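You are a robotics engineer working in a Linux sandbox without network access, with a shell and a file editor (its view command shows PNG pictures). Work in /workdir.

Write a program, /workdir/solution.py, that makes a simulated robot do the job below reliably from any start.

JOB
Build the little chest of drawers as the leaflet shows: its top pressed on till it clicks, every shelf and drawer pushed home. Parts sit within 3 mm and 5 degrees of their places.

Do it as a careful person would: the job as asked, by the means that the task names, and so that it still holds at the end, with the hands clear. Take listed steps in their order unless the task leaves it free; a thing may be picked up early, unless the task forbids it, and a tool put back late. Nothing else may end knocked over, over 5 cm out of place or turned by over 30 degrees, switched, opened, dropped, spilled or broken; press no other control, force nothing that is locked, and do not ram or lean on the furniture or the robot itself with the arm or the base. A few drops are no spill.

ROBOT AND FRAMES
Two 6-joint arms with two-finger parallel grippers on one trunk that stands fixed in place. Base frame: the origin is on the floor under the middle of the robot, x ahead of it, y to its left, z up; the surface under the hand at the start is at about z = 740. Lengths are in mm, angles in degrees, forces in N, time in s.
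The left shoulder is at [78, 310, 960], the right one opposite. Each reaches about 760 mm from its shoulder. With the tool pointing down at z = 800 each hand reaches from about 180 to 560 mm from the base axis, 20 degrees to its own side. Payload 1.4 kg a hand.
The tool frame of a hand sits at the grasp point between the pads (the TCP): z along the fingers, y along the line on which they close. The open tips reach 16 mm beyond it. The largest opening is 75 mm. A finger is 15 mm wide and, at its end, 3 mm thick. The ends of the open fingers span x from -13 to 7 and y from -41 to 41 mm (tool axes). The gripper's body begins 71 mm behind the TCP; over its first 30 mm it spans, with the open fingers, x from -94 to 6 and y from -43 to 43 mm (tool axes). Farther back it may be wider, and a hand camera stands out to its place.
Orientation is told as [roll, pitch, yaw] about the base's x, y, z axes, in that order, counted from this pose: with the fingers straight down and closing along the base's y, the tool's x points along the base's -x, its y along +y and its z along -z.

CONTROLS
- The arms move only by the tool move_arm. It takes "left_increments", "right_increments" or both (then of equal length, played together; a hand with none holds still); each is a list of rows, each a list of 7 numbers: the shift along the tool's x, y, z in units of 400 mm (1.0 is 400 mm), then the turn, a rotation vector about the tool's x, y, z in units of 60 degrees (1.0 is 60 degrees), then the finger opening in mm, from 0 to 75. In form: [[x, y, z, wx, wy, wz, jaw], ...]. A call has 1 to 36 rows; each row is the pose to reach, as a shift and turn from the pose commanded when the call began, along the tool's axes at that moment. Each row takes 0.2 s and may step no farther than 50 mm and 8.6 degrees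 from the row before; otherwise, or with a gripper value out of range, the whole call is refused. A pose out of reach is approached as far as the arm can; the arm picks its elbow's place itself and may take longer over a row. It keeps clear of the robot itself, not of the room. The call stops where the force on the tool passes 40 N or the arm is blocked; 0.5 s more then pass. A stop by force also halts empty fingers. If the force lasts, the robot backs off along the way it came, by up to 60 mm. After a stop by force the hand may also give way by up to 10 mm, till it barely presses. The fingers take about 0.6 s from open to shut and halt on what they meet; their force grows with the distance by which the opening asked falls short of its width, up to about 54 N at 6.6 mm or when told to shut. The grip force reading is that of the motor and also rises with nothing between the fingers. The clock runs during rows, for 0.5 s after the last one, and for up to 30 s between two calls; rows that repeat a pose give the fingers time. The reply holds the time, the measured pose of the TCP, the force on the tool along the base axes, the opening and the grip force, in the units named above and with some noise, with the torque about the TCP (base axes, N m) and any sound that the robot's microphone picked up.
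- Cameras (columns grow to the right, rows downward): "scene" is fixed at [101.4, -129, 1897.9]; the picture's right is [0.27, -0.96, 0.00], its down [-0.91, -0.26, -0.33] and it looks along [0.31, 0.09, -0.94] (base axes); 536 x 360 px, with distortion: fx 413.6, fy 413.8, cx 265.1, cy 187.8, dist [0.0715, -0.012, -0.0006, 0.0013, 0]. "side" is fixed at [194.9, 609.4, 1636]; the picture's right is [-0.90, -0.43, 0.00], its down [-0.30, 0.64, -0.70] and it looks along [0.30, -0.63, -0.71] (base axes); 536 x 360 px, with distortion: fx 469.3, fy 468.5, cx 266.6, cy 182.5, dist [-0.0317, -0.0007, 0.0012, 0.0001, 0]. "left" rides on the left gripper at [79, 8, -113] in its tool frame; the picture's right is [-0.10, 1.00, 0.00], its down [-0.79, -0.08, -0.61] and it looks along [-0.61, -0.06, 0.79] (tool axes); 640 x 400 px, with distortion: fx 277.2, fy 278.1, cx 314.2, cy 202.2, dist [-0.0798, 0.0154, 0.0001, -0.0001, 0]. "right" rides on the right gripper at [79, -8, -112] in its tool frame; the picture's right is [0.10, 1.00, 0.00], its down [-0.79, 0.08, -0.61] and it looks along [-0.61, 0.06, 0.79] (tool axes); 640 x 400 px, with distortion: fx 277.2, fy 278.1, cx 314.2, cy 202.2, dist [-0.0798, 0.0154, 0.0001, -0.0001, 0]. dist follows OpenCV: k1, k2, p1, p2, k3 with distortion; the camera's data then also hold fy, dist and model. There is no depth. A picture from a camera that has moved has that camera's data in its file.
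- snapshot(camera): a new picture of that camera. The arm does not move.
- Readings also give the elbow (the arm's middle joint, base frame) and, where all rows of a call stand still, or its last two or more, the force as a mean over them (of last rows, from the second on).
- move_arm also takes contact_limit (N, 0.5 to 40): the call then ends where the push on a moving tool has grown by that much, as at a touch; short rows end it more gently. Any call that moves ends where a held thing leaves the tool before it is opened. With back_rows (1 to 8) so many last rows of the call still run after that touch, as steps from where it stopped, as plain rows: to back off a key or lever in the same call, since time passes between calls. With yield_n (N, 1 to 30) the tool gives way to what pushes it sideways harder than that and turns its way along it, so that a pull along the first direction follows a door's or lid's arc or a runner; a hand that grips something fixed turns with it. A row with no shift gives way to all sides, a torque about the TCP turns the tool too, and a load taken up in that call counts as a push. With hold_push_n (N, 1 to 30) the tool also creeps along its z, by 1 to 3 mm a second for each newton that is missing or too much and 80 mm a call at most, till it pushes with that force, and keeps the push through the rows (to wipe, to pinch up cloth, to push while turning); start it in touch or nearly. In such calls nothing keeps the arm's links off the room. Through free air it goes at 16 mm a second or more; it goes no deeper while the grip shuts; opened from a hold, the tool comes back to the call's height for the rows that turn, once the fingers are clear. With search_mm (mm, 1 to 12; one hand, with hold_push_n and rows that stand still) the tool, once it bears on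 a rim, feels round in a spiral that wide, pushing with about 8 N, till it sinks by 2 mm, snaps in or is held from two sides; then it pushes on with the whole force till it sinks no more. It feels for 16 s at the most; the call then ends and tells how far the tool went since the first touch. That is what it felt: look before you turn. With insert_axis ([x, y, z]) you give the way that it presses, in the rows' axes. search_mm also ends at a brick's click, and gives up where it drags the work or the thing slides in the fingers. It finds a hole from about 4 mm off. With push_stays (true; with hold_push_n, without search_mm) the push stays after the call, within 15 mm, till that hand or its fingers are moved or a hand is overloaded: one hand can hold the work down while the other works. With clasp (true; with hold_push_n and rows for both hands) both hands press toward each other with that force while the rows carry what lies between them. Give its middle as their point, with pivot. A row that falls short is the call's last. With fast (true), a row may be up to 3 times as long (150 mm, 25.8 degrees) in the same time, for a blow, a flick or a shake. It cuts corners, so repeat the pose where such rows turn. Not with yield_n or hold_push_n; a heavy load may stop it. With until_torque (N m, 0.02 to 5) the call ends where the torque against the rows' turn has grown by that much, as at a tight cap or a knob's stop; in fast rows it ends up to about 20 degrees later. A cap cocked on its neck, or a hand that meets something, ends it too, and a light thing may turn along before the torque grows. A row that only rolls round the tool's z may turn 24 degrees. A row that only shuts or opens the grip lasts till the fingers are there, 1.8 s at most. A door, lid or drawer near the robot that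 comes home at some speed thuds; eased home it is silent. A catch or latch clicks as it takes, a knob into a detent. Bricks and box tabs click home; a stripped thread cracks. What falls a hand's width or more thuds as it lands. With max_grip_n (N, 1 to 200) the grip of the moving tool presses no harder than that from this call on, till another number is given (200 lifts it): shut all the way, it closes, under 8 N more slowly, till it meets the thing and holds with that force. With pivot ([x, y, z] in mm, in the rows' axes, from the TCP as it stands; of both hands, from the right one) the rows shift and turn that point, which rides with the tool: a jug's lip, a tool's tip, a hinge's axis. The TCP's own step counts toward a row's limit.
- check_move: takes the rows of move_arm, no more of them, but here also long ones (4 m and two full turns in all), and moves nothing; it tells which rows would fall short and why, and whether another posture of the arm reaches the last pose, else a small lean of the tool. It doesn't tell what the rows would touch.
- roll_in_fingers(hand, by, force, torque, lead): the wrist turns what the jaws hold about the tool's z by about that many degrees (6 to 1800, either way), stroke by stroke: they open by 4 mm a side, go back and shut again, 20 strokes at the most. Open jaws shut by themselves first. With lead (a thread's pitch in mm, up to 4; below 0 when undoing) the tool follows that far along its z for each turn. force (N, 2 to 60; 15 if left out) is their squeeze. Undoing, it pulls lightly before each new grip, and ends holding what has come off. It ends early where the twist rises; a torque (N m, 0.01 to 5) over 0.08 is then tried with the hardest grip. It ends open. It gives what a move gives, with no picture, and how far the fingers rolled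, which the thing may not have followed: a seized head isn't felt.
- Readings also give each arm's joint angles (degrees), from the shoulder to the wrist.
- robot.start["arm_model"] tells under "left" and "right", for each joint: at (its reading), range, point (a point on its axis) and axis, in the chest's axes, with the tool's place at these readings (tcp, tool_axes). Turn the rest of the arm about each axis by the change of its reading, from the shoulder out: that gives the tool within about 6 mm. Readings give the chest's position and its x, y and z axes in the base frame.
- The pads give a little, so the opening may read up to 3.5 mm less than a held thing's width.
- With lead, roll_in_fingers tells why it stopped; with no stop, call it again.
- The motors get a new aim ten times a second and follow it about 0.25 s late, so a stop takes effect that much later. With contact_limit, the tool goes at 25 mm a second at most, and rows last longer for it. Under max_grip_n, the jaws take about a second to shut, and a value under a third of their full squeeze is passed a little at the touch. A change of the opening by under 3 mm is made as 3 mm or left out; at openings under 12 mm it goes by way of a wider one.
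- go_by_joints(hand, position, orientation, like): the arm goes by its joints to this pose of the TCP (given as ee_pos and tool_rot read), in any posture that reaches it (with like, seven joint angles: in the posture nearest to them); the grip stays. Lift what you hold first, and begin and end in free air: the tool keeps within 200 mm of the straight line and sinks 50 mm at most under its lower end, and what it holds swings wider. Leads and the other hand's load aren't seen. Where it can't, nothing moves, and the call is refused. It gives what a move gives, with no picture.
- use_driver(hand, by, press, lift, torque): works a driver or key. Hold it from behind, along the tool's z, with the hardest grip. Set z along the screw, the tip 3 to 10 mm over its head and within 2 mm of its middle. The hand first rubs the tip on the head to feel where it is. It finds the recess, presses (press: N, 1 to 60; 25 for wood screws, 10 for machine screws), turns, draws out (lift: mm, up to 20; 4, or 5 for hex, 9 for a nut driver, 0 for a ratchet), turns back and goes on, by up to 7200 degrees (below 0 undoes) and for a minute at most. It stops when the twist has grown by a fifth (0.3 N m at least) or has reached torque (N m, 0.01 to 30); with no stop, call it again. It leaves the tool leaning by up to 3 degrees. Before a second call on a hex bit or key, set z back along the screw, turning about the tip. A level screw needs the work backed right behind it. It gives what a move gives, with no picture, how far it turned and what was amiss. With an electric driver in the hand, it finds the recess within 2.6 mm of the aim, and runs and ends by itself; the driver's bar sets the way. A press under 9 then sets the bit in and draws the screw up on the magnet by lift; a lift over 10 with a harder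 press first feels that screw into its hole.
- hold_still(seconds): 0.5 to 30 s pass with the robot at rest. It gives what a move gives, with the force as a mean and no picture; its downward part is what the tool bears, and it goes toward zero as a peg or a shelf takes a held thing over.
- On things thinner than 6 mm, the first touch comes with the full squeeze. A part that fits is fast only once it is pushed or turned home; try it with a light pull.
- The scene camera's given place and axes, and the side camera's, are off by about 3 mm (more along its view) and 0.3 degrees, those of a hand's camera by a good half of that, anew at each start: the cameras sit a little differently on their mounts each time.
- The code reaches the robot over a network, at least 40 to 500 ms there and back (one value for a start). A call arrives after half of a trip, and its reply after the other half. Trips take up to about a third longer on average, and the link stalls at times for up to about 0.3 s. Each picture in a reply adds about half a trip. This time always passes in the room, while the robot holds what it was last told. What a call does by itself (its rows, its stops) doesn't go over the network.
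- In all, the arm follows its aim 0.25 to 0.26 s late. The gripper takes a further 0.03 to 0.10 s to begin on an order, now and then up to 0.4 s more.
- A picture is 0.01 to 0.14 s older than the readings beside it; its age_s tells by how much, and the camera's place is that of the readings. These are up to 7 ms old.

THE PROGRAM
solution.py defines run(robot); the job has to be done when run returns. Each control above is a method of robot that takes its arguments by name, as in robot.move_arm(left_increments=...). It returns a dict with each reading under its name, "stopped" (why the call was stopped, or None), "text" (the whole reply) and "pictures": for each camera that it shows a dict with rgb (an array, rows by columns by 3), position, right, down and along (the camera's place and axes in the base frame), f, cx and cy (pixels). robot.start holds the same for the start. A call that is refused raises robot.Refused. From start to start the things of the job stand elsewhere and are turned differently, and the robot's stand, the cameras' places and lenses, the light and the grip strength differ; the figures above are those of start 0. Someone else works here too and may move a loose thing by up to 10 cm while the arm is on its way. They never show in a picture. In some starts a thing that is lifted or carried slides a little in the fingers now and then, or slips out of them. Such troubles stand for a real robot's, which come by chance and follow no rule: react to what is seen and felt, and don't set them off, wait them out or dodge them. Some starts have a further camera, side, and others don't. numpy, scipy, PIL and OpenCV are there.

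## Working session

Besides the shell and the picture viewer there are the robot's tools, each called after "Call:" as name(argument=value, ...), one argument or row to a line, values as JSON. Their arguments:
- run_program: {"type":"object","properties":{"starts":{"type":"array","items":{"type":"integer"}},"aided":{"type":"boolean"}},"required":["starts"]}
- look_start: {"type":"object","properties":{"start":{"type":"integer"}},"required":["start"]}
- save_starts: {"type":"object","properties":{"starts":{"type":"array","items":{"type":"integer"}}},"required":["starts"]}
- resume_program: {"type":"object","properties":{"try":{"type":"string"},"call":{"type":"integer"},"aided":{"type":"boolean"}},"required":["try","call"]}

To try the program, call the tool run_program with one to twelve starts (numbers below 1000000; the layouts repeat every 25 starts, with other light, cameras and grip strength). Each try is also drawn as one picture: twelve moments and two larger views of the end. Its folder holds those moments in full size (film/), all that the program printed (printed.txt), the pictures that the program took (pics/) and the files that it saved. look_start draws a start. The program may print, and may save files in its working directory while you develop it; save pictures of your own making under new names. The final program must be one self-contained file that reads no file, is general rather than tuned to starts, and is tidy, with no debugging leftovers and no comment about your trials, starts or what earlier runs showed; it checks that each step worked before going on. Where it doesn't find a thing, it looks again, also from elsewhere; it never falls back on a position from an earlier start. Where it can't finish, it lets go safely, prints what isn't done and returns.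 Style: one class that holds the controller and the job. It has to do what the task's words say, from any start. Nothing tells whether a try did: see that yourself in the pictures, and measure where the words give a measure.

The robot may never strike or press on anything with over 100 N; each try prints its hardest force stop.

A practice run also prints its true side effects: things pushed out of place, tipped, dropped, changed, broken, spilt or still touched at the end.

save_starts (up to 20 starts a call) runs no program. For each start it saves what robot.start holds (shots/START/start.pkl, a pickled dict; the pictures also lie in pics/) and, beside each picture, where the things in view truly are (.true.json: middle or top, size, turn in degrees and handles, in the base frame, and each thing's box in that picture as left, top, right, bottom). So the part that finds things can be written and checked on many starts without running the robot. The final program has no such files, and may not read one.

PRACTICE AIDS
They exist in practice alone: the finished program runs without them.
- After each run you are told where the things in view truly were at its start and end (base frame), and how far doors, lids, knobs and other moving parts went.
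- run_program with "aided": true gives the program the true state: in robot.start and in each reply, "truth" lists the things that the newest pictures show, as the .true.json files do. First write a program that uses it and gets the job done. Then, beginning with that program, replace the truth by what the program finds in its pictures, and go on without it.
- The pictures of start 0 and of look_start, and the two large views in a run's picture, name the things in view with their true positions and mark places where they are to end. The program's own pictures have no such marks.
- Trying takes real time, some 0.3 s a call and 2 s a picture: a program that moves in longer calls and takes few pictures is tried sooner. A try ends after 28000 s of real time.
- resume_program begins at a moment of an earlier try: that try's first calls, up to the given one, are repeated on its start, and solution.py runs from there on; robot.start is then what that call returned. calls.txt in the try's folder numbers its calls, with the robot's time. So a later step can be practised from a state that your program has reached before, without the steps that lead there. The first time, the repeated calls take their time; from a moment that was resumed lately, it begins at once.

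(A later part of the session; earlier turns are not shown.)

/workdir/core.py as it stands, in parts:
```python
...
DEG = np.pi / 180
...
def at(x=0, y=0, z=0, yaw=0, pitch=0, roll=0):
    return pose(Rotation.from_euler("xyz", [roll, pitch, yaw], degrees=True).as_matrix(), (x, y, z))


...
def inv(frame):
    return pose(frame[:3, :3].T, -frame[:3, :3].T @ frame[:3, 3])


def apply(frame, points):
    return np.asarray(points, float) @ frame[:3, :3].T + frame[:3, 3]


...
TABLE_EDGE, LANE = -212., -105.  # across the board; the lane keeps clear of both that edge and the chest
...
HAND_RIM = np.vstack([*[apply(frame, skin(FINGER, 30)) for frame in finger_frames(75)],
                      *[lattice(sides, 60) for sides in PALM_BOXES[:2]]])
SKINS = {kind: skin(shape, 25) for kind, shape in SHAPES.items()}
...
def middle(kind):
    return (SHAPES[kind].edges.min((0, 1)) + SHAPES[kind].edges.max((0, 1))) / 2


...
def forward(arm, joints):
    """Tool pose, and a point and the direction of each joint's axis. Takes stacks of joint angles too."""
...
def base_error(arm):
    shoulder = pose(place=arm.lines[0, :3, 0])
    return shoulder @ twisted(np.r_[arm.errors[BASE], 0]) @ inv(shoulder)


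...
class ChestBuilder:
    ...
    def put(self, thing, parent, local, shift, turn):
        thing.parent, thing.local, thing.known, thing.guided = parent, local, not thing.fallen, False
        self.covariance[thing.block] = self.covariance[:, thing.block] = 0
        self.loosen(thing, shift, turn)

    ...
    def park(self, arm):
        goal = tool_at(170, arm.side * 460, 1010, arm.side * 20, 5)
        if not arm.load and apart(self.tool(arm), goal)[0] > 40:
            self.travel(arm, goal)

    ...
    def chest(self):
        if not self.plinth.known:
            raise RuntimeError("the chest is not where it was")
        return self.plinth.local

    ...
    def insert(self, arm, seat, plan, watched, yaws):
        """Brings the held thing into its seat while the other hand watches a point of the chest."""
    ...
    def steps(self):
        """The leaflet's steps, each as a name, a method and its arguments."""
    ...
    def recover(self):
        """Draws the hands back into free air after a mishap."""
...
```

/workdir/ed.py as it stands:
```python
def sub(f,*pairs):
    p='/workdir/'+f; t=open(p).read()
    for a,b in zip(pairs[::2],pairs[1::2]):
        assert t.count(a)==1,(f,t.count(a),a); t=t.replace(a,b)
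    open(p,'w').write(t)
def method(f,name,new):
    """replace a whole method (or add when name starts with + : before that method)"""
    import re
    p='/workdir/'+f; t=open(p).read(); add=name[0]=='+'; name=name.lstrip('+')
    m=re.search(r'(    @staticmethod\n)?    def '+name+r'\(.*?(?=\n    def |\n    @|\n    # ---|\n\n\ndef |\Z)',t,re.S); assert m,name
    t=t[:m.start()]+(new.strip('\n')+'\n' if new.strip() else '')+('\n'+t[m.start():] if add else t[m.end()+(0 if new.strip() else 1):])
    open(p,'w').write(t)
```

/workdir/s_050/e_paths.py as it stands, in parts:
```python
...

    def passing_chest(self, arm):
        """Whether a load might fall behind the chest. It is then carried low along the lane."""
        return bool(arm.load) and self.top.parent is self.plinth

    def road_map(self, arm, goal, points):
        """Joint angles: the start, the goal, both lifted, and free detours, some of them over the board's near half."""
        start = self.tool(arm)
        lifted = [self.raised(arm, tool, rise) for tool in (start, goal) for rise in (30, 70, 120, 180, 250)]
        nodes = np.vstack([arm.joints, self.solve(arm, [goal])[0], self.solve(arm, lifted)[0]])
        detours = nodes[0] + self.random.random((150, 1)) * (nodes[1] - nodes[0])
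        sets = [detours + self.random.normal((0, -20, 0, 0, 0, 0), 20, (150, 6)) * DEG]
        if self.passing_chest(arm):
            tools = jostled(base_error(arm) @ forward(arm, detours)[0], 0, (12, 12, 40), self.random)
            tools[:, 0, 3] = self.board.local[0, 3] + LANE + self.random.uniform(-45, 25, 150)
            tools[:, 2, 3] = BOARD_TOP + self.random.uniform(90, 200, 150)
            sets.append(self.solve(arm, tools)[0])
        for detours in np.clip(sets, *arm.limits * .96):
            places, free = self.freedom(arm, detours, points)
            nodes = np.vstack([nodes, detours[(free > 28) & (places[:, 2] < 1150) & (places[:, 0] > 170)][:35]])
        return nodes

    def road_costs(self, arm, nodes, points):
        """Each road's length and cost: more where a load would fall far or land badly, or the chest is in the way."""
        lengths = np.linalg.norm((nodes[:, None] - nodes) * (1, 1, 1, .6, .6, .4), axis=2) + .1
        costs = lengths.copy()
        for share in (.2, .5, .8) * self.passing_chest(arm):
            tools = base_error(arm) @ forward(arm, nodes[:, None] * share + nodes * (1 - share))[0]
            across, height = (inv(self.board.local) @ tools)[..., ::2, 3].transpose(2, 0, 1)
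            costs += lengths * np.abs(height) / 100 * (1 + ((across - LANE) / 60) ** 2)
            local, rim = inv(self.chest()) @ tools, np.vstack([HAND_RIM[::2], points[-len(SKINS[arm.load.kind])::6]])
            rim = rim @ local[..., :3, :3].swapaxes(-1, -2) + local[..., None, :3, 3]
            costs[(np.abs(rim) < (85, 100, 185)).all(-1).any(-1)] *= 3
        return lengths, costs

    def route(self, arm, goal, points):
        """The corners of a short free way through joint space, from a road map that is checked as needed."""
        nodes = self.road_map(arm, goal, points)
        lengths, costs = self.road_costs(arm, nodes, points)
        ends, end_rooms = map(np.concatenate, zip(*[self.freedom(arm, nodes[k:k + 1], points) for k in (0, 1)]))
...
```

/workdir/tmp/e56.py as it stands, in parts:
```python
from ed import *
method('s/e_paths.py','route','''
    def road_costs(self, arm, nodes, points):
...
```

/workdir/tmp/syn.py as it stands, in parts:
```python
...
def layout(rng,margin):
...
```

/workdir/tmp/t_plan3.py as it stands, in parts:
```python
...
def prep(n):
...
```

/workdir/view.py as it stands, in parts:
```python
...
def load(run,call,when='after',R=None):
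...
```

```bash
cd /workdir && sed -n 1,330p s/a_geometry.py
```

```text
"""Builds the little chest of drawers with two arms, guided by the cameras on the hands.

One Kalman filter holds the pose of every part and the errors of both arms. Each picture updates
it by fitting the edges of the parts' models. Lengths are in mm. A part's frame has x toward the
back of the chest, y to the left and z up. A twist is (shift, rotation vector).
"""
from functools import cache
from itertools import product
from types import SimpleNamespace

import cv2
import numpy as np
from scipy.ndimage import gaussian_filter1d
from scipy.sparse.csgraph import dijkstra
from scipy.spatial import ConvexHull
from scipy.spatial.transform import Rotation

DEG = np.pi / 180
HANDS = ("left", "right")


# ---------------------------------------------------------------- poses

def pose(turn=np.eye(3), place=(0, 0, 0)):
    result = np.eye(4)
    result[:3, :3], result[:3, 3] = turn, place
    return result


def at(x=0, y=0, z=0, yaw=0, pitch=0, roll=0):
    return pose(Rotation.from_euler("xyz", [roll, pitch, yaw], degrees=True).as_matrix(), (x, y, z))


def tool_at(x, y, z, yaw=0, lean=0, roll=0):
    """Tool pose with the fingers down, then leaning forward by lean."""
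    return at(x, y, z, yaw, -lean, roll) @ np.diag([-1., 1, -1, 1])


def about(point, x=0, y=0, z=0, **angles):
    """A turn about a point, and a shift."""
    return at(*np.add(point, (x, y, z)), **angles) @ at(*np.negative(point))


def inv(frame):
    return pose(frame[:3, :3].T, -frame[:3, :3].T @ frame[:3, 3])


def apply(frame, points):
    return np.asarray(points, float) @ frame[:3, :3].T + frame[:3, 3]


def twisted(twist):
    return pose(cv2.Rodrigues(np.asarray(twist[3:], float))[0], twist[:3])


def rotvec(turn):
    return Rotation.from_matrix(turn).as_rotvec()


def skew(v):
    return np.array([[0, -v[2], v[1]], [v[2], 0, -v[0]], [-v[1], v[0], 0]])


def adjoint(frame):
    turn = frame[:3, :3]
    return np.block([[turn, skew(frame[:3, 3]) @ turn], [np.zeros((3, 3)), turn]])


def unit(v):
    return v / np.maximum(np.linalg.norm(v, axis=-1, keepdims=True), 1e-9)


def heading(frame):
    return np.arctan2(frame[1, 0], frame[0, 0]) / DEG


def apart(a, b):
    """Distance in mm and angle in degrees between two poses."""
    return np.linalg.norm(a[:3, 3] - b[:3, 3]), np.linalg.norm(rotvec(a[:3, :3].T @ b[:3, :3])) / DEG


def between(a, b, share):
    turn = rotvec(a[:3, :3].T @ b[:3, :3])
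    return pose(a[:3, :3] @ cv2.Rodrigues(turn * share)[0], a[:3, 3] + share * (b[:3, 3] - a[:3, 3]))


def eased(count):
    """Shares of a way, for rows that start and end gently."""
    shares = np.arange(1, count + 1) / count
    return shares - np.sin(2 * np.pi * shares) / (8 * np.pi)


def jostled(frames, shift, turn, random):
    """Each pose shifted and turned at random, by about so many mm and degrees along the base's axes."""
    result, size = frames.copy(), random.uniform(.3, 1.3, (len(frames), 1))
    turns = Rotation.from_rotvec(size * random.normal(0, turn, (len(frames), 3)), degrees=True)
    result[:, :3, :3] = turns.as_matrix() @ frames[:, :3, :3]
    result[:, :3, 3] += size * random.normal(0, shift, (len(frames), 3))
    return result


def root(covariance):
    values, vectors = np.linalg.eigh(covariance)
    return vectors * np.sqrt(np.maximum(values, 0))


# ---------------------------------------------------------------- shapes

def box(x0, x1, y0, y1, z0, z1):
    return np.array(list(product((x0, x1), (y0, y1), (z0, z1))), float)


def make_shape(pieces, plain=()):
    """A union of convex pieces. The plain pieces hide things but give no edges to fit."""
    planes, lines = [], []
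    for number, corners in enumerate([*pieces, *plain]):
        faces = np.unique(ConvexHull(corners).equations.round(6), axis=0)
        planes.append(faces)
        touch = np.abs(corners @ faces[:, :3].T + faces[:, 3]) < 1e-3
        if number < len(pieces):
            lines += [(corners[i], corners[j]) for i in range(len(corners)) for j in range(i)
                      if (touch[i] & touch[j]).sum() >= 2]
    most = max(map(len, planes))
    corners = np.vstack([*pieces, *plain])
    shape = SimpleNamespace(low=corners.min(0), high=corners.max(0), corners=corners,
                            planes=np.array([np.vstack([f] + [f[:1]] * (most - len(f))) for f in planes]))
    shape.edges = outer_edges(shape, lines)
    return shape


def outside(shape, points):
    """How far points lie outside a shape (a lower bound); below zero inside it."""
    normals = shape.planes[..., :3].reshape(-1, 3)
    depth = (points @ normals.T).reshape(points.shape[:-1] + shape.planes.shape[:2]) + shape.planes[..., 3]
    return depth.max(-1).min(-1)


def outer_edges(shape, lines):
    """Of the pieces' edges, the stretches that are creases of the whole shape."""
    angles = (np.arange(24) + .37) * np.pi / 12
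    found = {}
    for a, b in lines:
        along = unit(b - a)
        along = along * np.sign(along[np.argmax(np.abs(along))])
        foot = a - (a @ along) * along
        across = unit(np.cross(along, np.eye(3)[np.argmin(np.abs(along))]))
        ring = .2 * (np.outer(np.cos(angles), across) + np.outer(np.sin(angles), np.cross(along, across)))
        cuts = np.unique(np.clip(shape.corners @ along, *sorted((a @ along, b @ along))).round(3))
        filled = (outside(shape, foot + ((cuts[1:] + cuts[:-1]) / 2)[:, None, None] * along + ring) < 0).sum(1)
        spans = found.setdefault(tuple(np.r_[along, foot].round(2)), (along, foot, []))[2]
        spans += [(s, e) for s, e, count in zip(cuts, cuts[1:], filled) if count % 12]
    edges = []
    for along, foot, spans in found.values():
        joined = []
        for start, end in sorted(spans):
            if joined and start < joined[-1][1] + .01:
                joined[-1][1] = max(end, joined[-1][1])
            else:
                joined.append([start, end])
        edges += [(foot + s * along, foot + e * along) for s, e in joined if e - s > 2.4]
    return np.array(edges).reshape(-1, 2, 3)


def first_hit(shape, origin, rays, grow):
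    """Where each ray origin + t * ray enters the shape; infinite where it misses."""
    result = np.full(len(rays), np.inf)
    with np.errstate(divide="ignore", invalid="ignore"):
        t0, t1 = (shape.low - grow - origin) / rays, (shape.high + grow - origin) / rays
        near = np.flatnonzero(np.minimum(t0, t1).max(1) < np.maximum(t0, t1).min(1))
        if len(near):
            normals = shape.planes[..., :3]
            slope = (rays[near] @ normals.reshape(-1, 3).T).reshape(len(near), *normals.shape[:2])
            t = -(normals @ origin + shape.planes[..., 3] - grow) / slope
            enter, leave = np.where(slope < 0, t, -np.inf).max(2), np.where(slope >= 0, t, np.inf).min(2)
            result[near] = np.where((enter < leave) & (leave > 0), enter, np.inf).min(1)
    return result


# ---------------------------------------------------------------- the kit

PITCH = 66.          # from the divider's middle to a side's
PLINTH_HEIGHT = 24.
PANEL_HEIGHT = 130.6  # between the shoulders
GROOVES = (39.2, 84.7)
GROOVE_WIDTH, GROOVE_DEPTH = 7.2, 3.8
BACK_GROOVE = (58., 65.2)
BOARD_TOP = 749.
RACK_HEIGHT, RAIL_HEIGHT = 22., 9.
TABLE_EDGE, LANE = -212., -105.  # across the board; the lane keeps clear of both that edge and the chest


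def mortised(half_x, z0, z1):
    ys = [-84, *[y + side * 6.4 for y in (-PITCH, 0, PITCH) for side in (-1, 1)], 84]
    webs = [box(-32.5, 32.5, y0, y1, z0, z1) for y0, y1 in zip(ys[::2], ys[1::2])]
    return [box(-half_x, -32.5, -84, 84, z0, z1), box(32.5, half_x, -84, 84, z0, z1), *webs]


def panel(left, right):
    """An upright, its origin at the lower shoulder; left and right tell which faces have grooves."""
    thick = (-5.75, 5.75)  # as the rounded edges look
    thin = (thick[0] + GROOVE_DEPTH * right, thick[1] - GROOVE_DEPTH * left)
    zs = [0, *[z + w for z in GROOVES for w in (0, GROOVE_WIDTH)], PANEL_HEIGHT]
    pieces = [box(-57.8, BACK_GROOVE[0], *(thin if i % 2 else thick), zs[i], zs[i + 1]) for i in range(5)]
    if left != right:
        pieces += [box(*BACK_GROOVE, *thin, 0, PANEL_HEIGHT), box(BACK_GROOVE[1], 69.8, *thick, 0, PANEL_HEIGHT)]
    top = PANEL_HEIGHT + 12.8
    return pieces + [np.vstack([box(-32, 32, *thick, -17, 0), box(-30, 30, -4, 4, -20, -20)[::2]]),
                     np.vstack([box(-32, 32, *thick, PANEL_HEIGHT, top - 6.5), box(-29, 29, -3, 3, top, top)[::2]])]


def peg(x0, x1, radius, z):
    return np.array([(x, radius * np.cos(a), z + radius * np.sin(a))
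                     for x in (x0, x1) for a in np.arange(8) * np.pi / 4])


SHAPES = {
    "board": make_shape([box(-170, 170, -440, 440, -9, 0), box(12.3, 160, 271.5, 436.5, 0, RACK_HEIGHT),
                         *[box(x - 5, x + 5, 105, 436.5, 0, RAIL_HEIGHT) for x in (-125, -55)]]),
    "plinth": make_shape([*mortised(74, 3, PLINTH_HEIGHT), box(-74, 74, -84, 84, 0, 3)]),
    "top": make_shape([*mortised(70, 0, 12), box(-7.8, 7.8, -47, 47, 31.5, 43.4),
                       *[box(-7, 7, y - 5, y + 5, 12, 31.5) for y in (-36, 36)]]),
    "left side": make_shape(panel(False, True)),
    "divider": make_shape(panel(True, True)),
    "right side": make_shape(panel(True, False)),
    "back": make_shape([box(-3, 3, -63.1, 63.1, .3, 129.6)]),
    "shelf": make_shape([box(-58, 58, -30, 30, 0, 6)]),
    "drawer": make_shape([box(-57.3, 57.3, -26, 26, 0, 4),
                          box(-57.3, 57.3, -26, -22.5, 4, 38), box(-57.3, 57.3, 22.5, 26, 4, 38),
                          box(-57.3, -50.3, -22.5, 22.5, 4, 38), box(53.2, 57.3, -22.5, 22.5, 4, 38)],
                         [peg(-65, -57, 4, 19), peg(-73, -65, 8, 19)]),
}
DRAWER_BOX = make_shape([], [box(-57, 57, -26, 26, 0, 38)])
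KNOB = np.array([(x, 8 * np.cos(a), 19 + 8 * np.sin(a)) for x in (-72.5, -65.5) for a in np.arange(12) * np.pi / 6])
RIM_AND_WITHIN = np.array([list(product(np.linspace(-45, 48, 9), (-y, y), [38])) for y in (24.25, 18)])
# Beside the board the hands keep out of the leaflet behind it and the boxes to its right.
SURROUNDINGS = make_shape([], [np.vstack([box(205, 600, -300, 380, -9, -9), box(340, 600, -300, 380, 380, 380)]),
                               box(-300, 400, -900, -580, -9, 70)])
RACK_SLOTS = {"right side": at(85, 290, RACK_HEIGHT), "divider": at(85, 334, RACK_HEIGHT),
              "left side": at(85, 378, RACK_HEIGHT), "back": at(85, 417, 6, 90)}
WEIGHTS = {"plinth": 3.5, "top": 1.9, "left side": 1.4, "right side": 1.4, "divider": 1.25, "back": .65, "shelf": .25,
           "drawer": .45}
HANDLE_SPOTS = {"plinth": box(-4, 4, -33, 33, PLINTH_HEIGHT, PLINTH_HEIGHT), "top": box(-3, 3, -33, 33, 43.4, 43.4)}
UPRIGHTS = ("right side", "divider", "left side")
FACING = {"top": -70, "shelf": -20, "back": 90, "divider": 0}  # the headings at which to regard symmetric parts
FACE_HEIGHT = {"board": 0, "plinth": PLINTH_HEIGHT, "top": 12, "shelf": 6, "drawer": 38}

# Places over the board (x, y, z, yaw, lean, roll) from which each hand looks at it.
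TOURS = {
    "left": [(-150, 280, 250, -5, 10, 0), (-130, 390, 200, -45, 30, 0), (-80, 270, 250, -80, 15, 12),
             (-130, 240, 140, -40, 45, 15), (-160, 170, 160, 30, 20, -12), (-30, 170, 230, -20, 35, -10),
             (-120, 150, 150, -65, 25, -10)],
    "right": [(-140, -100, 250, 10, 10, 0), (-130, -300, 190, 45, 25, 0), (-40, -280, 200, -45, 5, 10),
              (-30, -220, 170, 0, 12, -10), (-140, 0, 160, -45, 12, 0), (-110, 60, 170, 15, 35, 12),
              (-20, -30, 230, 70, 30, -12)],
}


def grips(opening, width, tools, worth=1, slant=np.eye(4)):
    """Tool poses in a part's frame, the better ones first, with the jaws' opening and the width that they shut on.

    The jaws may come at a slant to the faces. The part then swings square between them as it is lifted.
    """
    return [SimpleNamespace(tool=tool @ slant, squared=tool, opening=opening, width=width, worth=worth)
            for tool in tools]


TOP_GRIPS = grips(40, 16, [tool_at(0, 0, 39, yaw, lean) for lean in (15, 25, 35, 45, 0) for yaw in (90, -90)])
PLINTH_GRIPS = grips(60, 53, [tool_at(0, y, PLINTH_HEIGHT + 3, yaw, lean)
                              for lean in (10, 0, 20) for y in (-33, 33) for yaw in (0, 180)])
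UPRIGHT_GRIPS = grips(32, 12, [tool_at(-46, 0, 70, 0, lean) for lean in (50, 45, 55)])
BACK_GRIPS = grips(40, 6, [tool_at(0, -35, 122, 90, lean) for lean in (64, 60, 68)])
# The hand that fits a part, and its grips for that.
FITTING_GRIPS = {"top": ("right", TOP_GRIPS), "back": ("right", BACK_GRIPS),
                 **dict.fromkeys(UPRIGHTS, ("left", UPRIGHT_GRIPS)),
                 "shelf": ("left", grips(74, 60, [tool_at(-55, 0, 13, 0, lean) for lean in (32, 26, 20)])),
                 "drawer": ("left", grips(72, 52, [tool_at(-47, 0, 28, 0, lean) for lean in (42, 35, 28)]))}
MOVING_GRIPS = {
    "top": TOP_GRIPS,
    "back": grips(30, 6, [tool_at(0, 52, 65, -90, lean) for lean in (55, 50, 60)]),
    "shelf": grips(74, 60, [tool_at(x, 0, 14, yaw, lean) for lean in (5, 20) for x in (-10, 0) for yaw in (0, 180)]),
    "drawer": [*grips(72, 52, [at(yaw=yaw) @ tool_at(x, 0, 31, 0, lean)
                               for x in (0, -30, 30) for lean in (10, 25, 40, -5) for yaw in (0, 180)]),
               *grips(28, 3.5, [tool_at(x, y, 35, yaw, lean)
                                for x in (0, -25, 25) for y in (-24.2, 24.2) for lean in (10, 25) for yaw in (0, 180)]),
               *grips(30, 4, [tool_at(55.2, 0, 36, yaw, lean) for lean in (10, 25, 40) for yaw in (90, -90)])],
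}
# Where else a part may be pinched: the axis and width, the jaws' opening, how far the tips reach past, and the points.
PINCHES = {
    "top": [("z", 12, 36, 14, [*product((-58, 58), (-40, 0, 40), [6]), *product((-45, 45), (-72, 72), [6])])],
    "back": [("x", 6, 30, 12, [*product([0], (-52, 52), (12, 65, 118)), (0, 0, 12), (0, 0, 118)])],
    **dict.fromkeys(UPRIGHTS, [("x", 64, 75, 6, [(0, 0, -11), (0, 0, 141)]),
                               ("y", 12, 36, 12, [*product((-44, 44), [0], (16, 65, 114)), (0, 0, 0), (0, 0, 126)])]),
    "shelf": [*[("y", 60, opening, 3.5, [*product((-45, -20, 0, 20, 45), [0], [3])]) for opening in (74, 66)],
              ("z", 6, 30, 12, [(-46, 0, 3), (46, 0, 3), (0, -18, 3), (0, 18, 3)])],
    "drawer": [("y", 52, 72, 10, [*product((-40, 0, 40), [0], (12, 26))]),
               ("z", 38, 60, 14, [*product((-35, 0, 35), (-24, 24), [19])]),
               ("y", 3.5, 28, 8, [*product((-30, 30), (-24.2, 24.2), [30])]),
               ("x", 4, 30, 8, [*product([55.2], (-6, 6), [30])])],
}
# Places on the board where a part may be laid to be gripped anew.
STAGES = {**{kind: [slot] for kind, slot in RACK_SLOTS.items()},
          "top": [at(-90, v, RAIL_HEIGHT + 6, -90) for v in (271, 228, 185, 160)],
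          "shelf": [at(36, v, RACK_HEIGHT) for v in (312, 356, 398)],
          "drawer": [at(u, v, RAIL_HEIGHT, yaw)
                     for u, yaw in ((-90, -35), (-80, -45), (-90, 35), (-90, 145), (-90, 215))
                     for v in range(165, 380, 40)]}
SPARE_PLACES = [at(u, v, 0, yaw) for v in range(260, -380, -60) for u in (-80, 0, 80) for yaw in range(-180, 180, 45)]


def entry(way, standoff, tips, goal, within, fits, sway, stops, wiggle=None):
    """How a part goes into its seat, all in the seat's frame.

    The stops are poses with the rows to each. The part is looked over at a standoff from the first stop,
    and then its first tip is lined up at that stop to within so many mm.
    The part has entered once all tips lie where the goal puts them, but for the mm of fits. A part with a
    wiggle is then fed on as far as the hand has room. Sway and wiggle hold x, y, z and yaw.
    """
    return SimpleNamespace(way=np.array(way, float), standoff=standoff, tips=tips, goal=goal, within=within, fits=fits,
                           sway=sway, stops=stops, wiggle=wiggle)


def back_stop(x, y, z, roll):
    return about((0, 63.5, 0), x, y, z, roll=roll)


def upright_stop(x, z, pitch):
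    return about((30, 0, -20), x, 0, z, pitch=pitch)


def shelf_stop(x, y, yaw):
```

```bash
cd /workdir && ls tmp/*.py | tr '\n' ' '; echo; cat tmp/t_plan3.py; cat tmp/syn.py | head -60
```

```text
tmp/an5.py tmp/bias.py tmp/ck.py tmp/col.py tmp/core_old.py tmp/e1.py tmp/e2.py tmp/e3.py tmp/e4.py tmp/e5.py tmp/e50.py tmp/e51.py tmp/e52.py tmp/e53.py tmp/e54.py tmp/e55.py tmp/e56.py tmp/e57.py tmp/e58.py tmp/e59.py tmp/e60.py tmp/e61.py tmp/e62.py tmp/e63.py tmp/e64.py tmp/e65.py tmp/e66.py tmp/e_paths_031.py tmp/end.py tmp/end2.py tmp/events.py tmp/fb.py tmp/fb2.py tmp/fb3.py tmp/fb4.py tmp/fb5.py tmp/flips.py tmp/g.py tmp/g1.py tmp/g2.py tmp/h2.py tmp/h2252.py tmp/h3.py tmp/h4.py tmp/hm.py tmp/ih.py tmp/ih2.py tmp/kn.py tmp/lp.py tmp/mkck.py tmp/mv.py tmp/od.py tmp/op.py tmp/op2.py tmp/op3.py tmp/op4.py tmp/op5.py tmp/op6.py tmp/op7.py tmp/plan.py tmp/q1.py tmp/q2.py tmp/q3.py tmp/rel.py tmp/rim.py tmp/sl.py tmp/smoke.py tmp/syn.py tmp/syn_draw.py tmp/t_b.py tmp/t_fb.py tmp/t_knob.py tmp/t_knob2.py tmp/t_leaf.py tmp/t_lost.py tmp/t_mv.py tmp/t_plan.py tmp/t_plan2.py tmp/t_plan3.py tmp/t_slid.py tmp/t_tr.py tmp/t_trem.py tmp/tr.py tmp/tru.py tmp/tv.py tmp/unused.py tmp/w1.py tmp/w2.py tmp/w3.py tmp/w4.py tmp/w5.py tmp/w6.py tmp/w7.py tmp/w8.py tmp/w9.py tmp/x_2252.py tmp/x_blank.py tmp/x_drops.py tmp/x_now.py tmp/x_panels.py tmp/x_plain.py tmp/x_res.py tmp/x_trials.py 
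import sys; sys.path.insert(0,'/workdir'); sys.path.insert(0,'/workdir/tmp')
from t_plan2 import *
import os; SHOW=os.environ.get('SHOW')
def prep(n):
    b=world(n); b.mishaps=0
    for t in b.things: t.fallen=False; t.guided=False; t.tumbled=False
    for a in b.arms: a.focus=np.zeros(3); a.in_step=True; a.width=0
    def follow(arm,path,tremor=None,push=None):
        arm.joints=np.array(path[-1]); arm.command=arm.joints.copy(); arm.gap=arm.jaw if not arm.load else arm.gap
    b.follow=follow
    b.look=lambda arm: None
    def set_jaw(arm,jaw,rows=4):
        arm.jaw=float(jaw); arm.gap=b._w if jaw==0 else jaw
    b.set_jaw=set_jaw
    g0=b.grasp
    def grasp(arm,thing,grip):
        b._w=grip.width-1
        k=[i for i,g in enumerate(FITTING_GRIPS.get(thing.kind,(0,PLINTH_GRIPS))[1]) if g is grip]
        k='F%d'%k[0] if k else [i for i,g in enumerate(all_grips(thing.kind)) if g is grip][0]
        b.log.append('%s%s%s%s'%(arm.hand[0],thing.kind[0],k,'H' if holder(thing) else ''))
        g0(arm,thing,grip)
    b.grasp=grasp
    l0=b.lift
    def lift(arm,thing,grip):
        z=b.place(thing)[2,3]; l0(arm,thing,grip)
        if thing.kind not in FACE_HEIGHT: b.log.append('^%.0f'%(b.place(thing)[2,3]-z))
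    b.lift=lift
    r0=b.route
    def route(arm,goal,points):
        t=time.process_time(); r=r0(arm,goal,points); b.rt.append((time.process_time()-t,len(r)))
        if arm.load and arm.load.kind in ('drawer','shelf') and SHOW:
            q=np.vstack([np.linspace(p,q,8) for p,q in zip(r,r[1:])]); P=apply(inv(b.board.local),forward(arm,q)[0][:,:3,3]); k=P[:,2].argmax()
            if arm.hand=='right' or len(r)>2: print('  ',arm.hand[0],arm.load.kind[0],len(r),P[0].astype(int),'top',P[k].astype(int),'u',P[:,0].min().astype(int),P[:,0].max().astype(int),'%.1fs'%b.rt[-1][0])
        return r
    b.route=route
    b.log=[]; b.rt=[]
    b.heard=''
    def press(arm,f): b.heard='snap'
    b.press=press
    b.look_both=lambda arm,thing: 1.
    def verify(arm,thing,seat,tol): b.put(thing,b.plinth,seat,.4,.3)
    b.verify=verify
    t0=b.try_entry
    def try_entry(arm,seat,plan,sc):
        t0(arm,seat,plan,sc); b.settle(arm,b.chest()@seat@plan.goal@inv(arm.load.local),1,1); return True
    b.try_entry=try_entry
    for t in b.things: t.support=1
    return b
if __name__=='__main__':
  for n in map(int,sys.argv[1:]):
    b=prep(n); t0=time.time()
    b.put(b.top,None,b.board.local@at(80,177,0,-90),1,1)
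    for a in b.arms: b.park(a)
    for name,step,*args in list(b.steps())[1:]:
        try: step(*args)
        except RuntimeError as e:
            b.log.append('!!%s: %s'%(name,e))
            break
        b.log.append('|')
    C=b.plinth.local
    print(n,'b',b.board.local[:2,3].astype(int),'site',(inv(b.board.local)@C)[:2,3].astype(int),round(heading(C)),''.join(b.log),'routes %d max %.1fs'%(len(b.rt),max(b.rt)[0]),'%.0fs'%(time.time()-t0),flush=True)
import sys; sys.path.insert(0,'/workdir'); sys.path.insert(0,'/workdir/tmp')
from t_plan3 import *
def outline(kind):
    lo,hi=SHAPES[kind].low,SHAPES[kind].high
    c=np.array([[lo[0],lo[1]],[hi[0],lo[1]],[hi[0],hi[1]],[lo[0],hi[1]]]); return np.c_[np.vstack([np.linspace(a,b,20) for a,b in zip(c,np.roll(c,1,0))]),np.zeros(80)]
def gap(k1,f1,k2,f2):
    def one(k1,f1,k2,f2):
        p=apply(inv(f2)@f1,outline(k1))[:,:2]; d=np.maximum(SHAPES[k2].low[:2]-p,p-SHAPES[k2].high[:2]); return np.where(d.max(1)<0,d.max(1),np.linalg.norm(np.maximum(d,0),axis=1)).min()
    return min(one(k1,f1,k2,f2),one(k2,f2,k1,f1))
NOM=[(-74,-330),(85,-160),(-75,-160),(86,-330),(86,-245),(-74,-245)]
def layout(rng,margin):
    fixed=[('plinth',at(65,-10))]+[('shelf',at(-90,142+86*k)) for k in range(4)]+[('right side',at(85,v)) for v in (277,290,334,378)]
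    items=[['top',at(80,177,0,90)]]+[['drawer',at(*p)] for p in NOM]
    for i in rng.permutation(7):
        if rng.random()<(.6 if i else .5):
            for _ in range(60):
                kind=items[i][0]; c=items[i][1][:2,3]+rng.uniform(-230,230,2)
                f=at(*c,0,rng.uniform(-180,180)); m=apply(f,(-8*(i>0),0,0))
                p=apply(f,outline(kind))
                if not(-165<m[0]<165 and -432<m[1]<260 and p[:,0].min()>-205 and p[:,0].max()<200): continue
                if all(gap(kind,f,k,g)>margin for k,g in fixed+[x for j,x in enumerate(items) if j!=i]): items[i][1]=f; break
    return items
if __name__=='__main__':
  if sys.argv[1]=='gaps':
    for n in range(25):
        b=world(n); B=inv(b.board.local); it=[('drawer',B@d.local) for d in b.drawers]+[('plinth',at(65,-10)),('shelf',at(-90,142))]
        print(n,sorted(round(gap(*it[i],*it[j])) for i in range(6) for j in range(i+1,8))[:3],end='; ')
    sys.exit()
  for seed in range(int(sys.argv[1]),int(sys.argv[2])):
    rng=np.random.default_rng(seed); b=prep(seed%25); t0=time.time()
    B=[(415,-50),(415,-100),(465,-100),(465,-150),(465,-200),(415,-150),(465,-50),(465,-250)][rng.choice(8,p=[.15,.15,.16,.15,.2,.07,.06,.06])]
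    items=layout(rng,float(sys.argv[3])); b.board.local=at(*B,749)
    for k,s in enumerate(b.shelves): b.put(s,None,b.board.local@at(-90,142+86*k,9),1,1)
    b.put(b.plinth,None,b.board.local@at(65,-10),1,1)
    for t,(k,f) in zip([b.top]+b.drawers,items): b.put(t,None,b.board.local@f,1,1)
    b.scan=lambda:None; b.look=lambda arm:SimpleNamespace(trusted=True)
    for a in b.arms: b.park(a)
    errs=[]; ok=True
    for name,step,*args in list(b.steps())[1:-1]:
        for b.mishaps in range(8):
            try: step(*args); break
            except RuntimeError as e:
                errs.append('%s: %s'%(name,e)); b.recover()
        else: ok=False; break
        b.log.append('|')
    f=items[0][1]
    print(seed,'OK' if ok else 'FAIL',B,'top',f[:2,3].astype(int),round(heading(f)),'site',(inv(b.board.local)@b.plinth.local)[:2,3].astype(int),round(heading(b.plinth.local)),len(errs),sorted(set(errs)),''.join(b.log),'%.0fs'%(time.time()-t0),flush=True)
```

```bash
cd /workdir && cat dev.py; cat ed.py; cat tmp/x_plain.py
```

```text
import pickle, time, traceback, copy
RESUME = None


class Spy:
    def __init__(s, robot):
        s.r = robot; s.start = robot.start; s.Refused = robot.Refused; s.calls = 0; s.last = robot.start; s.truth = robot.start.get('truth'); s.wait = 0
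    def __getattr__(s, name):
        def call(**k):
            t = time.time(); s.calls += 1
            r = getattr(s.r, name)(**k); s.wait += time.time() - t
            if name == 'snapshot':
                s.truth = r.get('truth'); s.meta = {a: b for a, b in r['pictures'][k['camera']].items() if a != 'rgb'}
            else: s.last = r
            return r
        return call


def nm(b, t):
    return t.kind[:5].strip() + (t.colour[0] + str(b.drawers.index(t) % 2) if t.kind == 'drawer' else str([x is t for x in b.shelves].index(True)) if t.kind == 'shelf' else '') if t.kind != 'drawer' else t.colour[0] + str([x is t for x in b.drawers].index(True) % 2)


class Dev(ChestBuilder):
    def __init__(s, robot):
        s.out = open('log.txt', 'w'); s.states = open('states.pkl', 'wb'); s.t0 = time.time()
        s.moves = open('moves.pkl', 'wb')
        if RESUME:
            s.robot = Spy(robot); s.unpack(open(RESUME, 'rb').read()); s.robot.calls = int(RESUME.split('_')[-1][:-4])
        else: super().__init__(Spy(robot))
    def say(s, *a):
        print('[%d]' % s.robot.calls, *[np.round(x, 1).tolist() if isinstance(x, np.ndarray) else '%.2f' % x if isinstance(x, float) else x for x in a], file=s.out, flush=True)
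    def state(s): return {k: v for k, v in s.__dict__.items() if k not in ('robot', 'out', 'states', 'moves')}
    def pack(s):
        d = s.state()
        for t in s.things: t.shape = None
        raw = pickle.dumps(d)
        for t in s.things: t.shape = SHAPES[t.kind]
        return raw
    def unpack(s, raw):
        s.__dict__.update(pickle.loads(raw))
        pass
        for t in s.things: t.shape = SHAPES[t.kind]
    def snapshot(s, name):
        view = super().snapshot(name); s.before = None; raw = s.pack(); s.before = raw
        return view
    def dump(s, view):
        before, s.before = s.before, None
        pickle.dump(dict(call=s.robot.calls, cam=view.name, meta=s.robot.meta, before=before, after=s.pack(), truth=s.robot.truth), s.states); s.states.flush()
    def look(s, arm, *a, **k):
        c0 = s.camera(arm.hand)[0]; t = time.process_time()
        view = super().look(arm, *a, **k); s.dump(view)
        s.say('look', arm.hand[0], '' if view.trusted else 'UNTRUSTED', 'cam moved %.1f %.2f' % apart(c0, s.camera(arm.hand)[0]), ' '.join('%s:%d/%.0f' % (nm(s, x), x.shown, 100 * x.support) for x in s.things if x.shown), 'lost:' + ','.join(nm(s, x) for x in s.things if not x.known), '%.1fs' % (time.process_time() - t))
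        return view
    def find_board(s):
        try: super().find_board()
        finally:
            s.dump(SimpleNamespace(name='scene')); s.say('board', s.board.local[:2, 3], heading(s.board.local), 'lost:' + ','.join(nm(s, x) for x in s.things if not x.known))
    def search(s, view, thing, *a, **k):
        r = super().search(view, thing, *a, **k); s.say('search', nm(s, thing), r, s.place(thing)[:3, 3], heading(s.place(thing))); return r
    def send(s, arm, commands):
        try: super().send(arm, commands)
        finally: s.sent(arm, commands)
    def sent(s, arm, commands):
        L = s.robot.last
        pickle.dump(dict(call=s.robot.calls, hand=arm.hand, cmd=np.array(commands[-1]), q=arm.joints, f=L[arm.hand + '_ft_force'], t=L[arm.hand + '_ft_torque'], gap=arm.gap, grip=L[arm.hand + '_grip_force'], text=L['text']), s.moves); s.moves.flush()
        if L['stopped']: s.say('STOPPED', arm.hand, L['stopped'])
        odd = [l for l in L['text'].split('\n') if not l.startswith(('clock', 'left_', 'right_', 'chest ', 'stops so far', 'left joints', 'right joints'))]
        if odd: s.say('TEXT', odd)
        if np.linalg.norm(L[arm.hand + '_ft_force']) > 20: s.say('FORCE', np.array(L[arm.hand + '_ft_force']))
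    def settle(s, arm, goal, *a, **k):
        n = s.robot.calls; r = super().settle(arm, goal, *a, **k); T = s.tool(arm)
        s.say('settle', arm.hand[0], s.robot.calls - n, 'err', T[:3, 3] - goal[:3, 3], rotvec(T[:3, :3] @ goal[:3, :3].T) / DEG); return r
    def set_jaw(s, arm, jaw, *a, **k):
        super().set_jaw(arm, jaw, *a, **k); s.say('jaw', arm.hand[0], jaw, arm.gap, s.robot.last[arm.hand + '_grip_force'])
    def grasp(s, arm, thing, grip):
        s.say('grip', arm.hand[0], nm(s, thing), 'w', grip.width, grip.worth, grip.tool[:3, 3], grip.tool[:3, 2], 'at', s.place(thing)[:3, 3], heading(s.place(thing)), 'up', s.place(thing)[2, :3])
        super().grasp(arm, thing, grip)
    def slid_pose(s, thing, view):
        t = time.process_time(); r = super().slid_pose(thing, view); s.say('SLID?', nm(s, thing), '%.1f %.1f' % apart(r, s.place(thing)), '%.0fs' % (time.process_time() - t)); return r
    def lift(s, arm, thing, grip):
        super().lift(arm, thing, grip)
        name = nm(s, thing); drops = getattr(s, 'drops', [])
        s.pending = None
        if name in drops: drops.remove(name); s.pending = thing
    def follow(s, arm, path, *a, **k):
        if getattr(s, 'pending', None) is not None and arm.load is s.pending:
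            s.pending = None; n = int(s.random.integers(1, min(len(path), 15) + 1))
            super().follow(arm, path[:n]); load, arm.load = arm.load, None
            s.say('DROP', nm(s, load), s.place(load)[:3, 3], s.place(load)[2, :3])
            s.set_jaw(arm, min(arm.width + getattr(s, "wide", 12), 75), 4); arm.load = load; s.set_jaw(arm, 0, 6)
            raise RuntimeError('not dropped')
        super().follow(arm, path, *a, **k)
    def set_down(s, arm, frame):
        s.say('SETDOWN', arm.hand[0], nm(s, arm.load), (inv(s.board.local) @ frame)[:3, 3], heading(frame), frame[2, :3]); super().set_down(arm, frame)
    def hand_over(s, giver):
        t = time.process_time(); s.say('HANDOVER', giver.hand[0], nm(s, giver.load)); super().hand_over(giver); s.say('handed %.0fs' % (time.process_time() - t))
    def fallen_pose(s, thing, views, centre):
        t = time.process_time()
        pickle.dump(dict(state=s.pack(), thing=[x is thing for x in s.things].index(True), centre=centre, truth=s.robot.truth,
                         views=[SimpleNamespace(**{k: v for k, v in w.__dict__.items() if k != 'channels'} | dict(rgb=(w.rgb * 255).astype(np.uint8), clues=w.clues.astype(np.float16))) for w in views]), open('hunt_%d.pkl' % s.robot.calls, 'wb'))
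        r = super().fallen_pose(thing, views, centre)
        s.say('HUNT', nm(s, thing), len(views), apply(r, middle(thing.kind)), heading(r), 'up', r[2, :3] * 10, '%.0fs' % (time.process_time() - t)); return r
    def offset(s, thing, seat, point=(0, 0, 0)):
        r = super().offset(thing, seat, point); s.say('  offset', nm(s, thing), r if r.size < 7 else np.abs(r).max(0)); return r
    def attempt(s, name, step, *a):
        def logged(*a):
            try: step(*a)
            except RuntimeError as e: s.say('TROUBLE', name, e); raise
        s.say('STEP', name)
        import io, contextlib
        with contextlib.redirect_stdout(io.StringIO()): r = super().attempt(name, logged, *a)
        s.stepno = getattr(s, 'stepno', 0) + 1; s.checkpoint('s%d' % s.stepno); return r
    def steps(s):
        if not RESUME: return super().steps()
        if s.stepno > 8:
            class Fixed(list):
                def sort(self, **k): pass
            order = s.shelves if getattr(s, 'sorted', 0) else sorted(s.shelves, key=lambda t: (t.parent is not s.plinth, round(t.local[2, 3] / 45) * (t.parent is s.plinth), t.local[1, 3]))
            keep, s.shelves = s.shelves, Fixed(order); out = [x for x in super().steps()][s.stepno:]; s.shelves = order; return out
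        import itertools
        return itertools.islice(super().steps(), s.stepno, None)
    def push_home(s, thing, seat):
        n = s.robot.calls; c = s.plinth.local
        try: super().push_home(thing, seat)
        finally: s.say('PUSHED', nm(s, thing), s.robot.calls - n, (inv(s.plinth.local @ seat) @ s.place(thing))[:3, 3], 'chest moved %.1f %.1f' % apart(c, s.plinth.local))
    def touched_depth(s, arm, thing, seat):
        r = super().touched_depth(arm, thing, seat); s.say('  touch %.1f' % r, (inv(s.plinth.local @ seat) @ s.tool(arm) @ inv(pusher(thing.kind, seat)))[:3, 3], 'seen %.1f' % (inv(seat) @ thing.local)[0, 3]); return r
    def look_both(s, arm, thing):
        r = super().look_both(arm, thing); s.say('  support', nm(s, thing), float(r)); return r
    def route(s, arm, goal, points):
        t = time.process_time(); r = super().route(arm, goal, points); s.say('route', arm.hand[0], len(r), goal[:3, 3], '%.1fs' % (time.process_time() - t)); return r
    def try_entry(s, arm, seat, plan, scatter):
        t = arm.load; n = s.robot.calls; ok = super().try_entry(arm, seat, plan, scatter)
        rot = rotvec((inv(s.place(s.plinth) @ seat) @ s.place(t))[:3, :3]) / DEG
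        s.say('TRIAL', {'drawer': 'D' + str(t.colour)[0], 'top': 'T', 'back': 'B', 'shelf': 'S'}.get(t.kind, 'U'), 0, int(ok), s.robot.calls - n, np.zeros(3), ChestBuilder.offset(s, t, seat @ plan.goal, plan.tips[0]), rot)
        return ok
    def feed_on(s, arm, seat, plan):
        ok = super().feed_on(arm, seat, plan); s.say('FEDON', nm(s, arm.load), bool(ok), ChestBuilder.offset(s, arm.load, seat, plan.tips[0])); return ok
    def checkpoint(s, name):
        s.before = None; open('ck_%s_%d.pkl' % (name, s.robot.calls), 'wb').write(s.pack()); s.say('CHECKPOINT', name, 'real %.0f wait %.0f cpu %.0f' % (time.time() - s.t0, s.robot.wait, time.process_time()))
    def report(s):
        for arm in s.arms: e = arm.errors; s.say(arm.hand, 'base', e[:3], e[3:5] / DEG, 'off', e[OFFSET] / DEG, 'lash', e[LASH] / DEG * 10, 'mount', e[MOUNT][:3], 'bias', arm.bias / DEG)
        for t in s.things: s.say(nm(s, t), t.known, s.place(t)[:3, 3], heading(s.place(t)), 'knob', float(t.knob))


def run(robot):
    b = Dev(robot)
    try: script(b)
    except Exception:
        b.say(traceback.format_exc()); print(traceback.format_exc().splitlines()[-1])
    b.checkpoint('end'); b.report()


def ticket():
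    import os
    for n in range(100):
        try: os.mkdir('/workdir/tmp/tickets/%d' % n); return n
        except FileExistsError: pass
        except Exception: return int(time.time() * 1000) % 6
def sub(f,*pairs):
    p='/workdir/'+f; t=open(p).read()
    for a,b in zip(pairs[::2],pairs[1::2]):
        assert t.count(a)==1,(f,t.count(a),a); t=t.replace(a,b)
    open(p,'w').write(t)
def method(f,name,new):
    """replace a whole method (or add when name starts with + : before that method)"""
    import re
    p='/workdir/'+f; t=open(p).read(); add=name[0]=='+'; name=name.lstrip('+')
    m=re.search(r'(    @staticmethod\n)?    def '+name+r'\(.*?(?=\n    def |\n    @|\n    # ---|\n\n\ndef |\Z)',t,re.S); assert m,name
    t=t[:m.start()]+(new.strip('\n')+'\n' if new.strip() else '')+('\n'+t[m.start():] if add else t[m.end()+(0 if new.strip() else 1):])
    open(p,'w').write(t)
def script(b):
    b.build()
```

```bash
cd /workdir && cat > tmp/rs.py <<'EOF'
import sys; sys.path.insert(0,'/workdir'); sys.path.insert(0,'/workdir/tmp')
from syn import *
from collections import defaultdict
st=defaultdict(list)
for seed in range(int(sys.argv[1]),int(sys.argv[2])):
    rng=np.random.default_rng(seed); b=prep(seed%25)
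    B=[(415,-50),(415,-100),(465,-100),(465,-150),(465,-200),(415,-150),(465,-50),(465,-250)][rng.choice(8,p=[.15,.15,.16,.15,.2,.07,.06,.06])]
    items=layout(rng,15); b.board.local=at(*B,749)
    for k,s in enumerate(b.shelves): b.put(s,None,b.board.local@at(-90,142+86*k,9),1,1)
    b.put(b.plinth,None,b.board.local@at(65,-10),1,1)
    for t,(k,f) in zip([b.top]+b.drawers,items): b.put(t,None,b.board.local@f,1,1)
    b.scan=lambda:None; b.look=lambda arm:SimpleNamespace(trusted=True)
    r0=b.route
    def route(arm,goal,points):
        r=r0(arm,goal,points)
        if arm.load:
            q=np.vstack([np.linspace(p,q,int(np.abs(p-q).max()/DEG/4.5)+2)[1:] for p,q in zip(r,r[1:])])
            P=apply(inv(b.board.local),(forward(arm,q)[0]@arm.load.local@at(*middle(arm.load.kind)))[:,:3,3])
            st[arm.load.kind[:5],arm.hand[0],b.cur[:5]].append((P[:,0].min(),P[:,2].max(),(P[:,0]<-170).sum(),len(P),len(r),b.rt[-1][0]))
        return r
    b.route=route
    for a in b.arms: b.park(a)
    for name,step,*args in list(b.steps())[1:9]:
        b.cur=name
        for b.mishaps in range(8):
            try: step(*args); break
            except RuntimeError as e: print(seed,name,e); b.recover()
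for k,v in st.items():
    v=np.array(v); print(k,len(v),'umin %.0f/%.0f zmax %.0f/%.0f rows-out %.1f rows %.1f corners %.1f cpu %.1f'%(np.median(v[:,0]),v[:,0].min(),np.median(v[:,1]),v[:,1].max(),v[:,2].mean(),v[:,3].mean(),v[:,4].mean(),v[:,5].max()))
EOF
time python tmp/rs.py 0 24
```

```text
('top', 'l', 'lay t') 24 umin -123/-242 zmax 170/366 rows-out 0.8 rows 19.2 corners 3.3 cpu 1.1
('right', 'l', 'stand') 24 umin 20/18 zmax 186/189 rows-out 0.0 rows 8.6 corners 2.0 cpu 0.2
('divid', 'l', 'stand') 24 umin 61/60 zmax 188/190 rows-out 0.0 rows 9.7 corners 2.0 cpu 0.2
('left ', 'l', 'stand') 24 umin 101/98 zmax 191/193 rows-out 0.0 rows 11.5 corners 2.0 cpu 0.2
('back', 'l', 'slide') 24 umin -135/-135 zmax 186/186 rows-out 0.0 rows 12.3 corners 2.0 cpu 0.2
('back', 'r', 'slide') 24 umin -108/-135 zmax 324/344 rows-out 0.0 rows 15.9 corners 3.5 cpu 0.6
('top', 'r', 'press') 24 umin -82/-126 zmax 300/362 rows-out 0.0 rows 18.7 corners 3.0 cpu 0.4
('shelf', 'l', 'slide') 33 umin -88/-130 zmax 77/107 rows-out 0.0 rows 11.3 corners 2.4 cpu 0.4
real	5m3.416s
user	5m1.087s
sys	0m0.162s
```

```bash
cd /workdir && cat > tmp/e67.py <<'EOF'
from ed import *
sub('s/e_paths.py',
'''    def passing_chest(self, arm):
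        """Whether a load might fall behind the chest. It is then carried low along the lane."""
        return bool(arm.load) and self.top.parent is self.plinth

''','',
'''        if self.passing_chest(arm):
            tools = jostled''','''        if arm.load:
            tools = jostled''')
method('s/e_paths.py','road_costs','''
    def road_costs(self, arm, nodes, points):
        """Each road's length and cost: more where a load would fall far, off the table or behind the chest."""
        lengths = np.linalg.norm((nodes[:, None] - nodes) * (1, 1, 1, .6, .6, .4), axis=2) + .1
        costs, standing = lengths.copy(), self.top.parent is self.plinth
        for share in (.2, .5, .8) * bool(arm.load):
            tools = base_error(arm) @ forward(arm, nodes[:, None] * share + nodes * (1 - share))[0]
            across, height = (inv(self.board.local) @ tools)[..., ::2, 3].transpose(2, 0, 1)
            astray = across - LANE if standing else np.minimum(across - LANE, 0)
            costs += lengths * np.abs(height) / 100 * (1 + (astray / 60) ** 2)
            if standing:
                local = inv(self.chest()) @ tools
                rim = np.vstack([HAND_RIM[::2], points[-len(SKINS[arm.load.kind])::6]])
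                rim = rim @ local[..., :3, :3].swapaxes(-1, -2) + local[..., None, :3, 3]
                costs[(np.abs(rim) < (85, 100, 185)).all(-1).any(-1)] *= 3
        return lengths, costs
''')
EOF
PYTHONPATH=$PYTHONPATH:. python tmp/e67.py && grep -n passing_chest s/*; ./build.sh; head -12 tmp/t_plan2.py; (python tmp/rs.py 0 12 > tmp/rs_a.txt & python tmp/rs.py 12 24 > tmp/rs_b.txt; wait); cat tmp/rs_a.txt tmp/rs_b.txt
```

```text
from off import *
W=pickle.load(open('tmp/worlds.pkl','rb'))
def world(n):
    b,T,_=W[n]; b=pickle.loads(pickle.dumps(b))
    for t in b.things: t.shape=SHAPES[t.kind]; t.fallen=False
    sh=[x for x in T if 'shelf' in x['name']]; top=max(sh,key=lambda x:x['centre'][1])['centre']
    b.board.local=at(top[0]+90,top[1]-400,749)
    for k,s in enumerate(b.shelves): b.put(s,None,b.board.local@at(-90,142+86*k,9),1,1)
    b.put(b.plinth,None,b.board.local@at(65,-10),1,1); b.top.known=False
    D=[x for x in T if 'screw drawer' in x['name']]; U=[]
    for x in D:
        if not any(np.linalg.norm(np.subtract(x['centre'],u['centre']))<5 for u in U): U.append(x)
('top', 'l', 'lay t') 12 umin -105/-151 zmax 97/147 rows-out 0.0 rows 17.1 corners 3.2 cpu 0.6
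('right', 'l', 'stand') 12 umin 23/18 zmax 186/189 rows-out 0.0 rows 8.8 corners 2.0 cpu 0.4
('divid', 'l', 'stand') 12 umin 61/60 zmax 188/190 rows-out 0.0 rows 9.9 corners 2.0 cpu 0.4
('left ', 'l', 'stand') 12 umin 101/98 zmax 191/193 rows-out 0.0 rows 11.8 corners 2.0 cpu 0.4
('back', 'l', 'slide') 12 umin -135/-135 zmax 186/186 rows-out 0.0 rows 12.5 corners 2.0 cpu 0.4
('back', 'r', 'slide') 12 umin -102/-135 zmax 312/348 rows-out 0.0 rows 15.8 corners 3.3 cpu 1.0
('top', 'r', 'press') 12 umin -81/-146 zmax 282/337 rows-out 0.0 rows 20.2 corners 3.2 cpu 0.9
('shelf', 'l', 'slide') 16 umin -88/-130 zmax 77/104 rows-out 0.0 rows 11.6 corners 2.4 cpu 0.4
('top', 'l', 'lay t') 12 umin -107/-138 zmax 105/142 rows-out 0.0 rows 16.3 corners 3.1 cpu 0.7
('right', 'l', 'stand') 12 umin 18/18 zmax 186/189 rows-out 0.0 rows 8.4 corners 2.0 cpu 0.4
('divid', 'l', 'stand') 12 umin 61/61 zmax 188/190 rows-out 0.0 rows 9.4 corners 2.0 cpu 0.4
('left ', 'l', 'stand') 12 umin 101/100 zmax 191/192 rows-out 0.0 rows 11.2 corners 2.0 cpu 0.4
('back', 'l', 'slide') 12 umin -135/-135 zmax 186/186 rows-out 0.0 rows 12.1 corners 2.0 cpu 0.4
('back', 'r', 'slide') 12 umin -108/-135 zmax 310/351 rows-out 0.0 rows 15.0 corners 3.4 cpu 0.9
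('top', 'r', 'press') 12 umin -83/-123 zmax 255/317 rows-out 0.0 rows 20.7 corners 3.3 cpu 1.2
('shelf', 'l', 'slide') 17 umin -88/-134 zmax 77/103 rows-out 0.0 rows 11.2 corners 2.3 cpu 0.5
```

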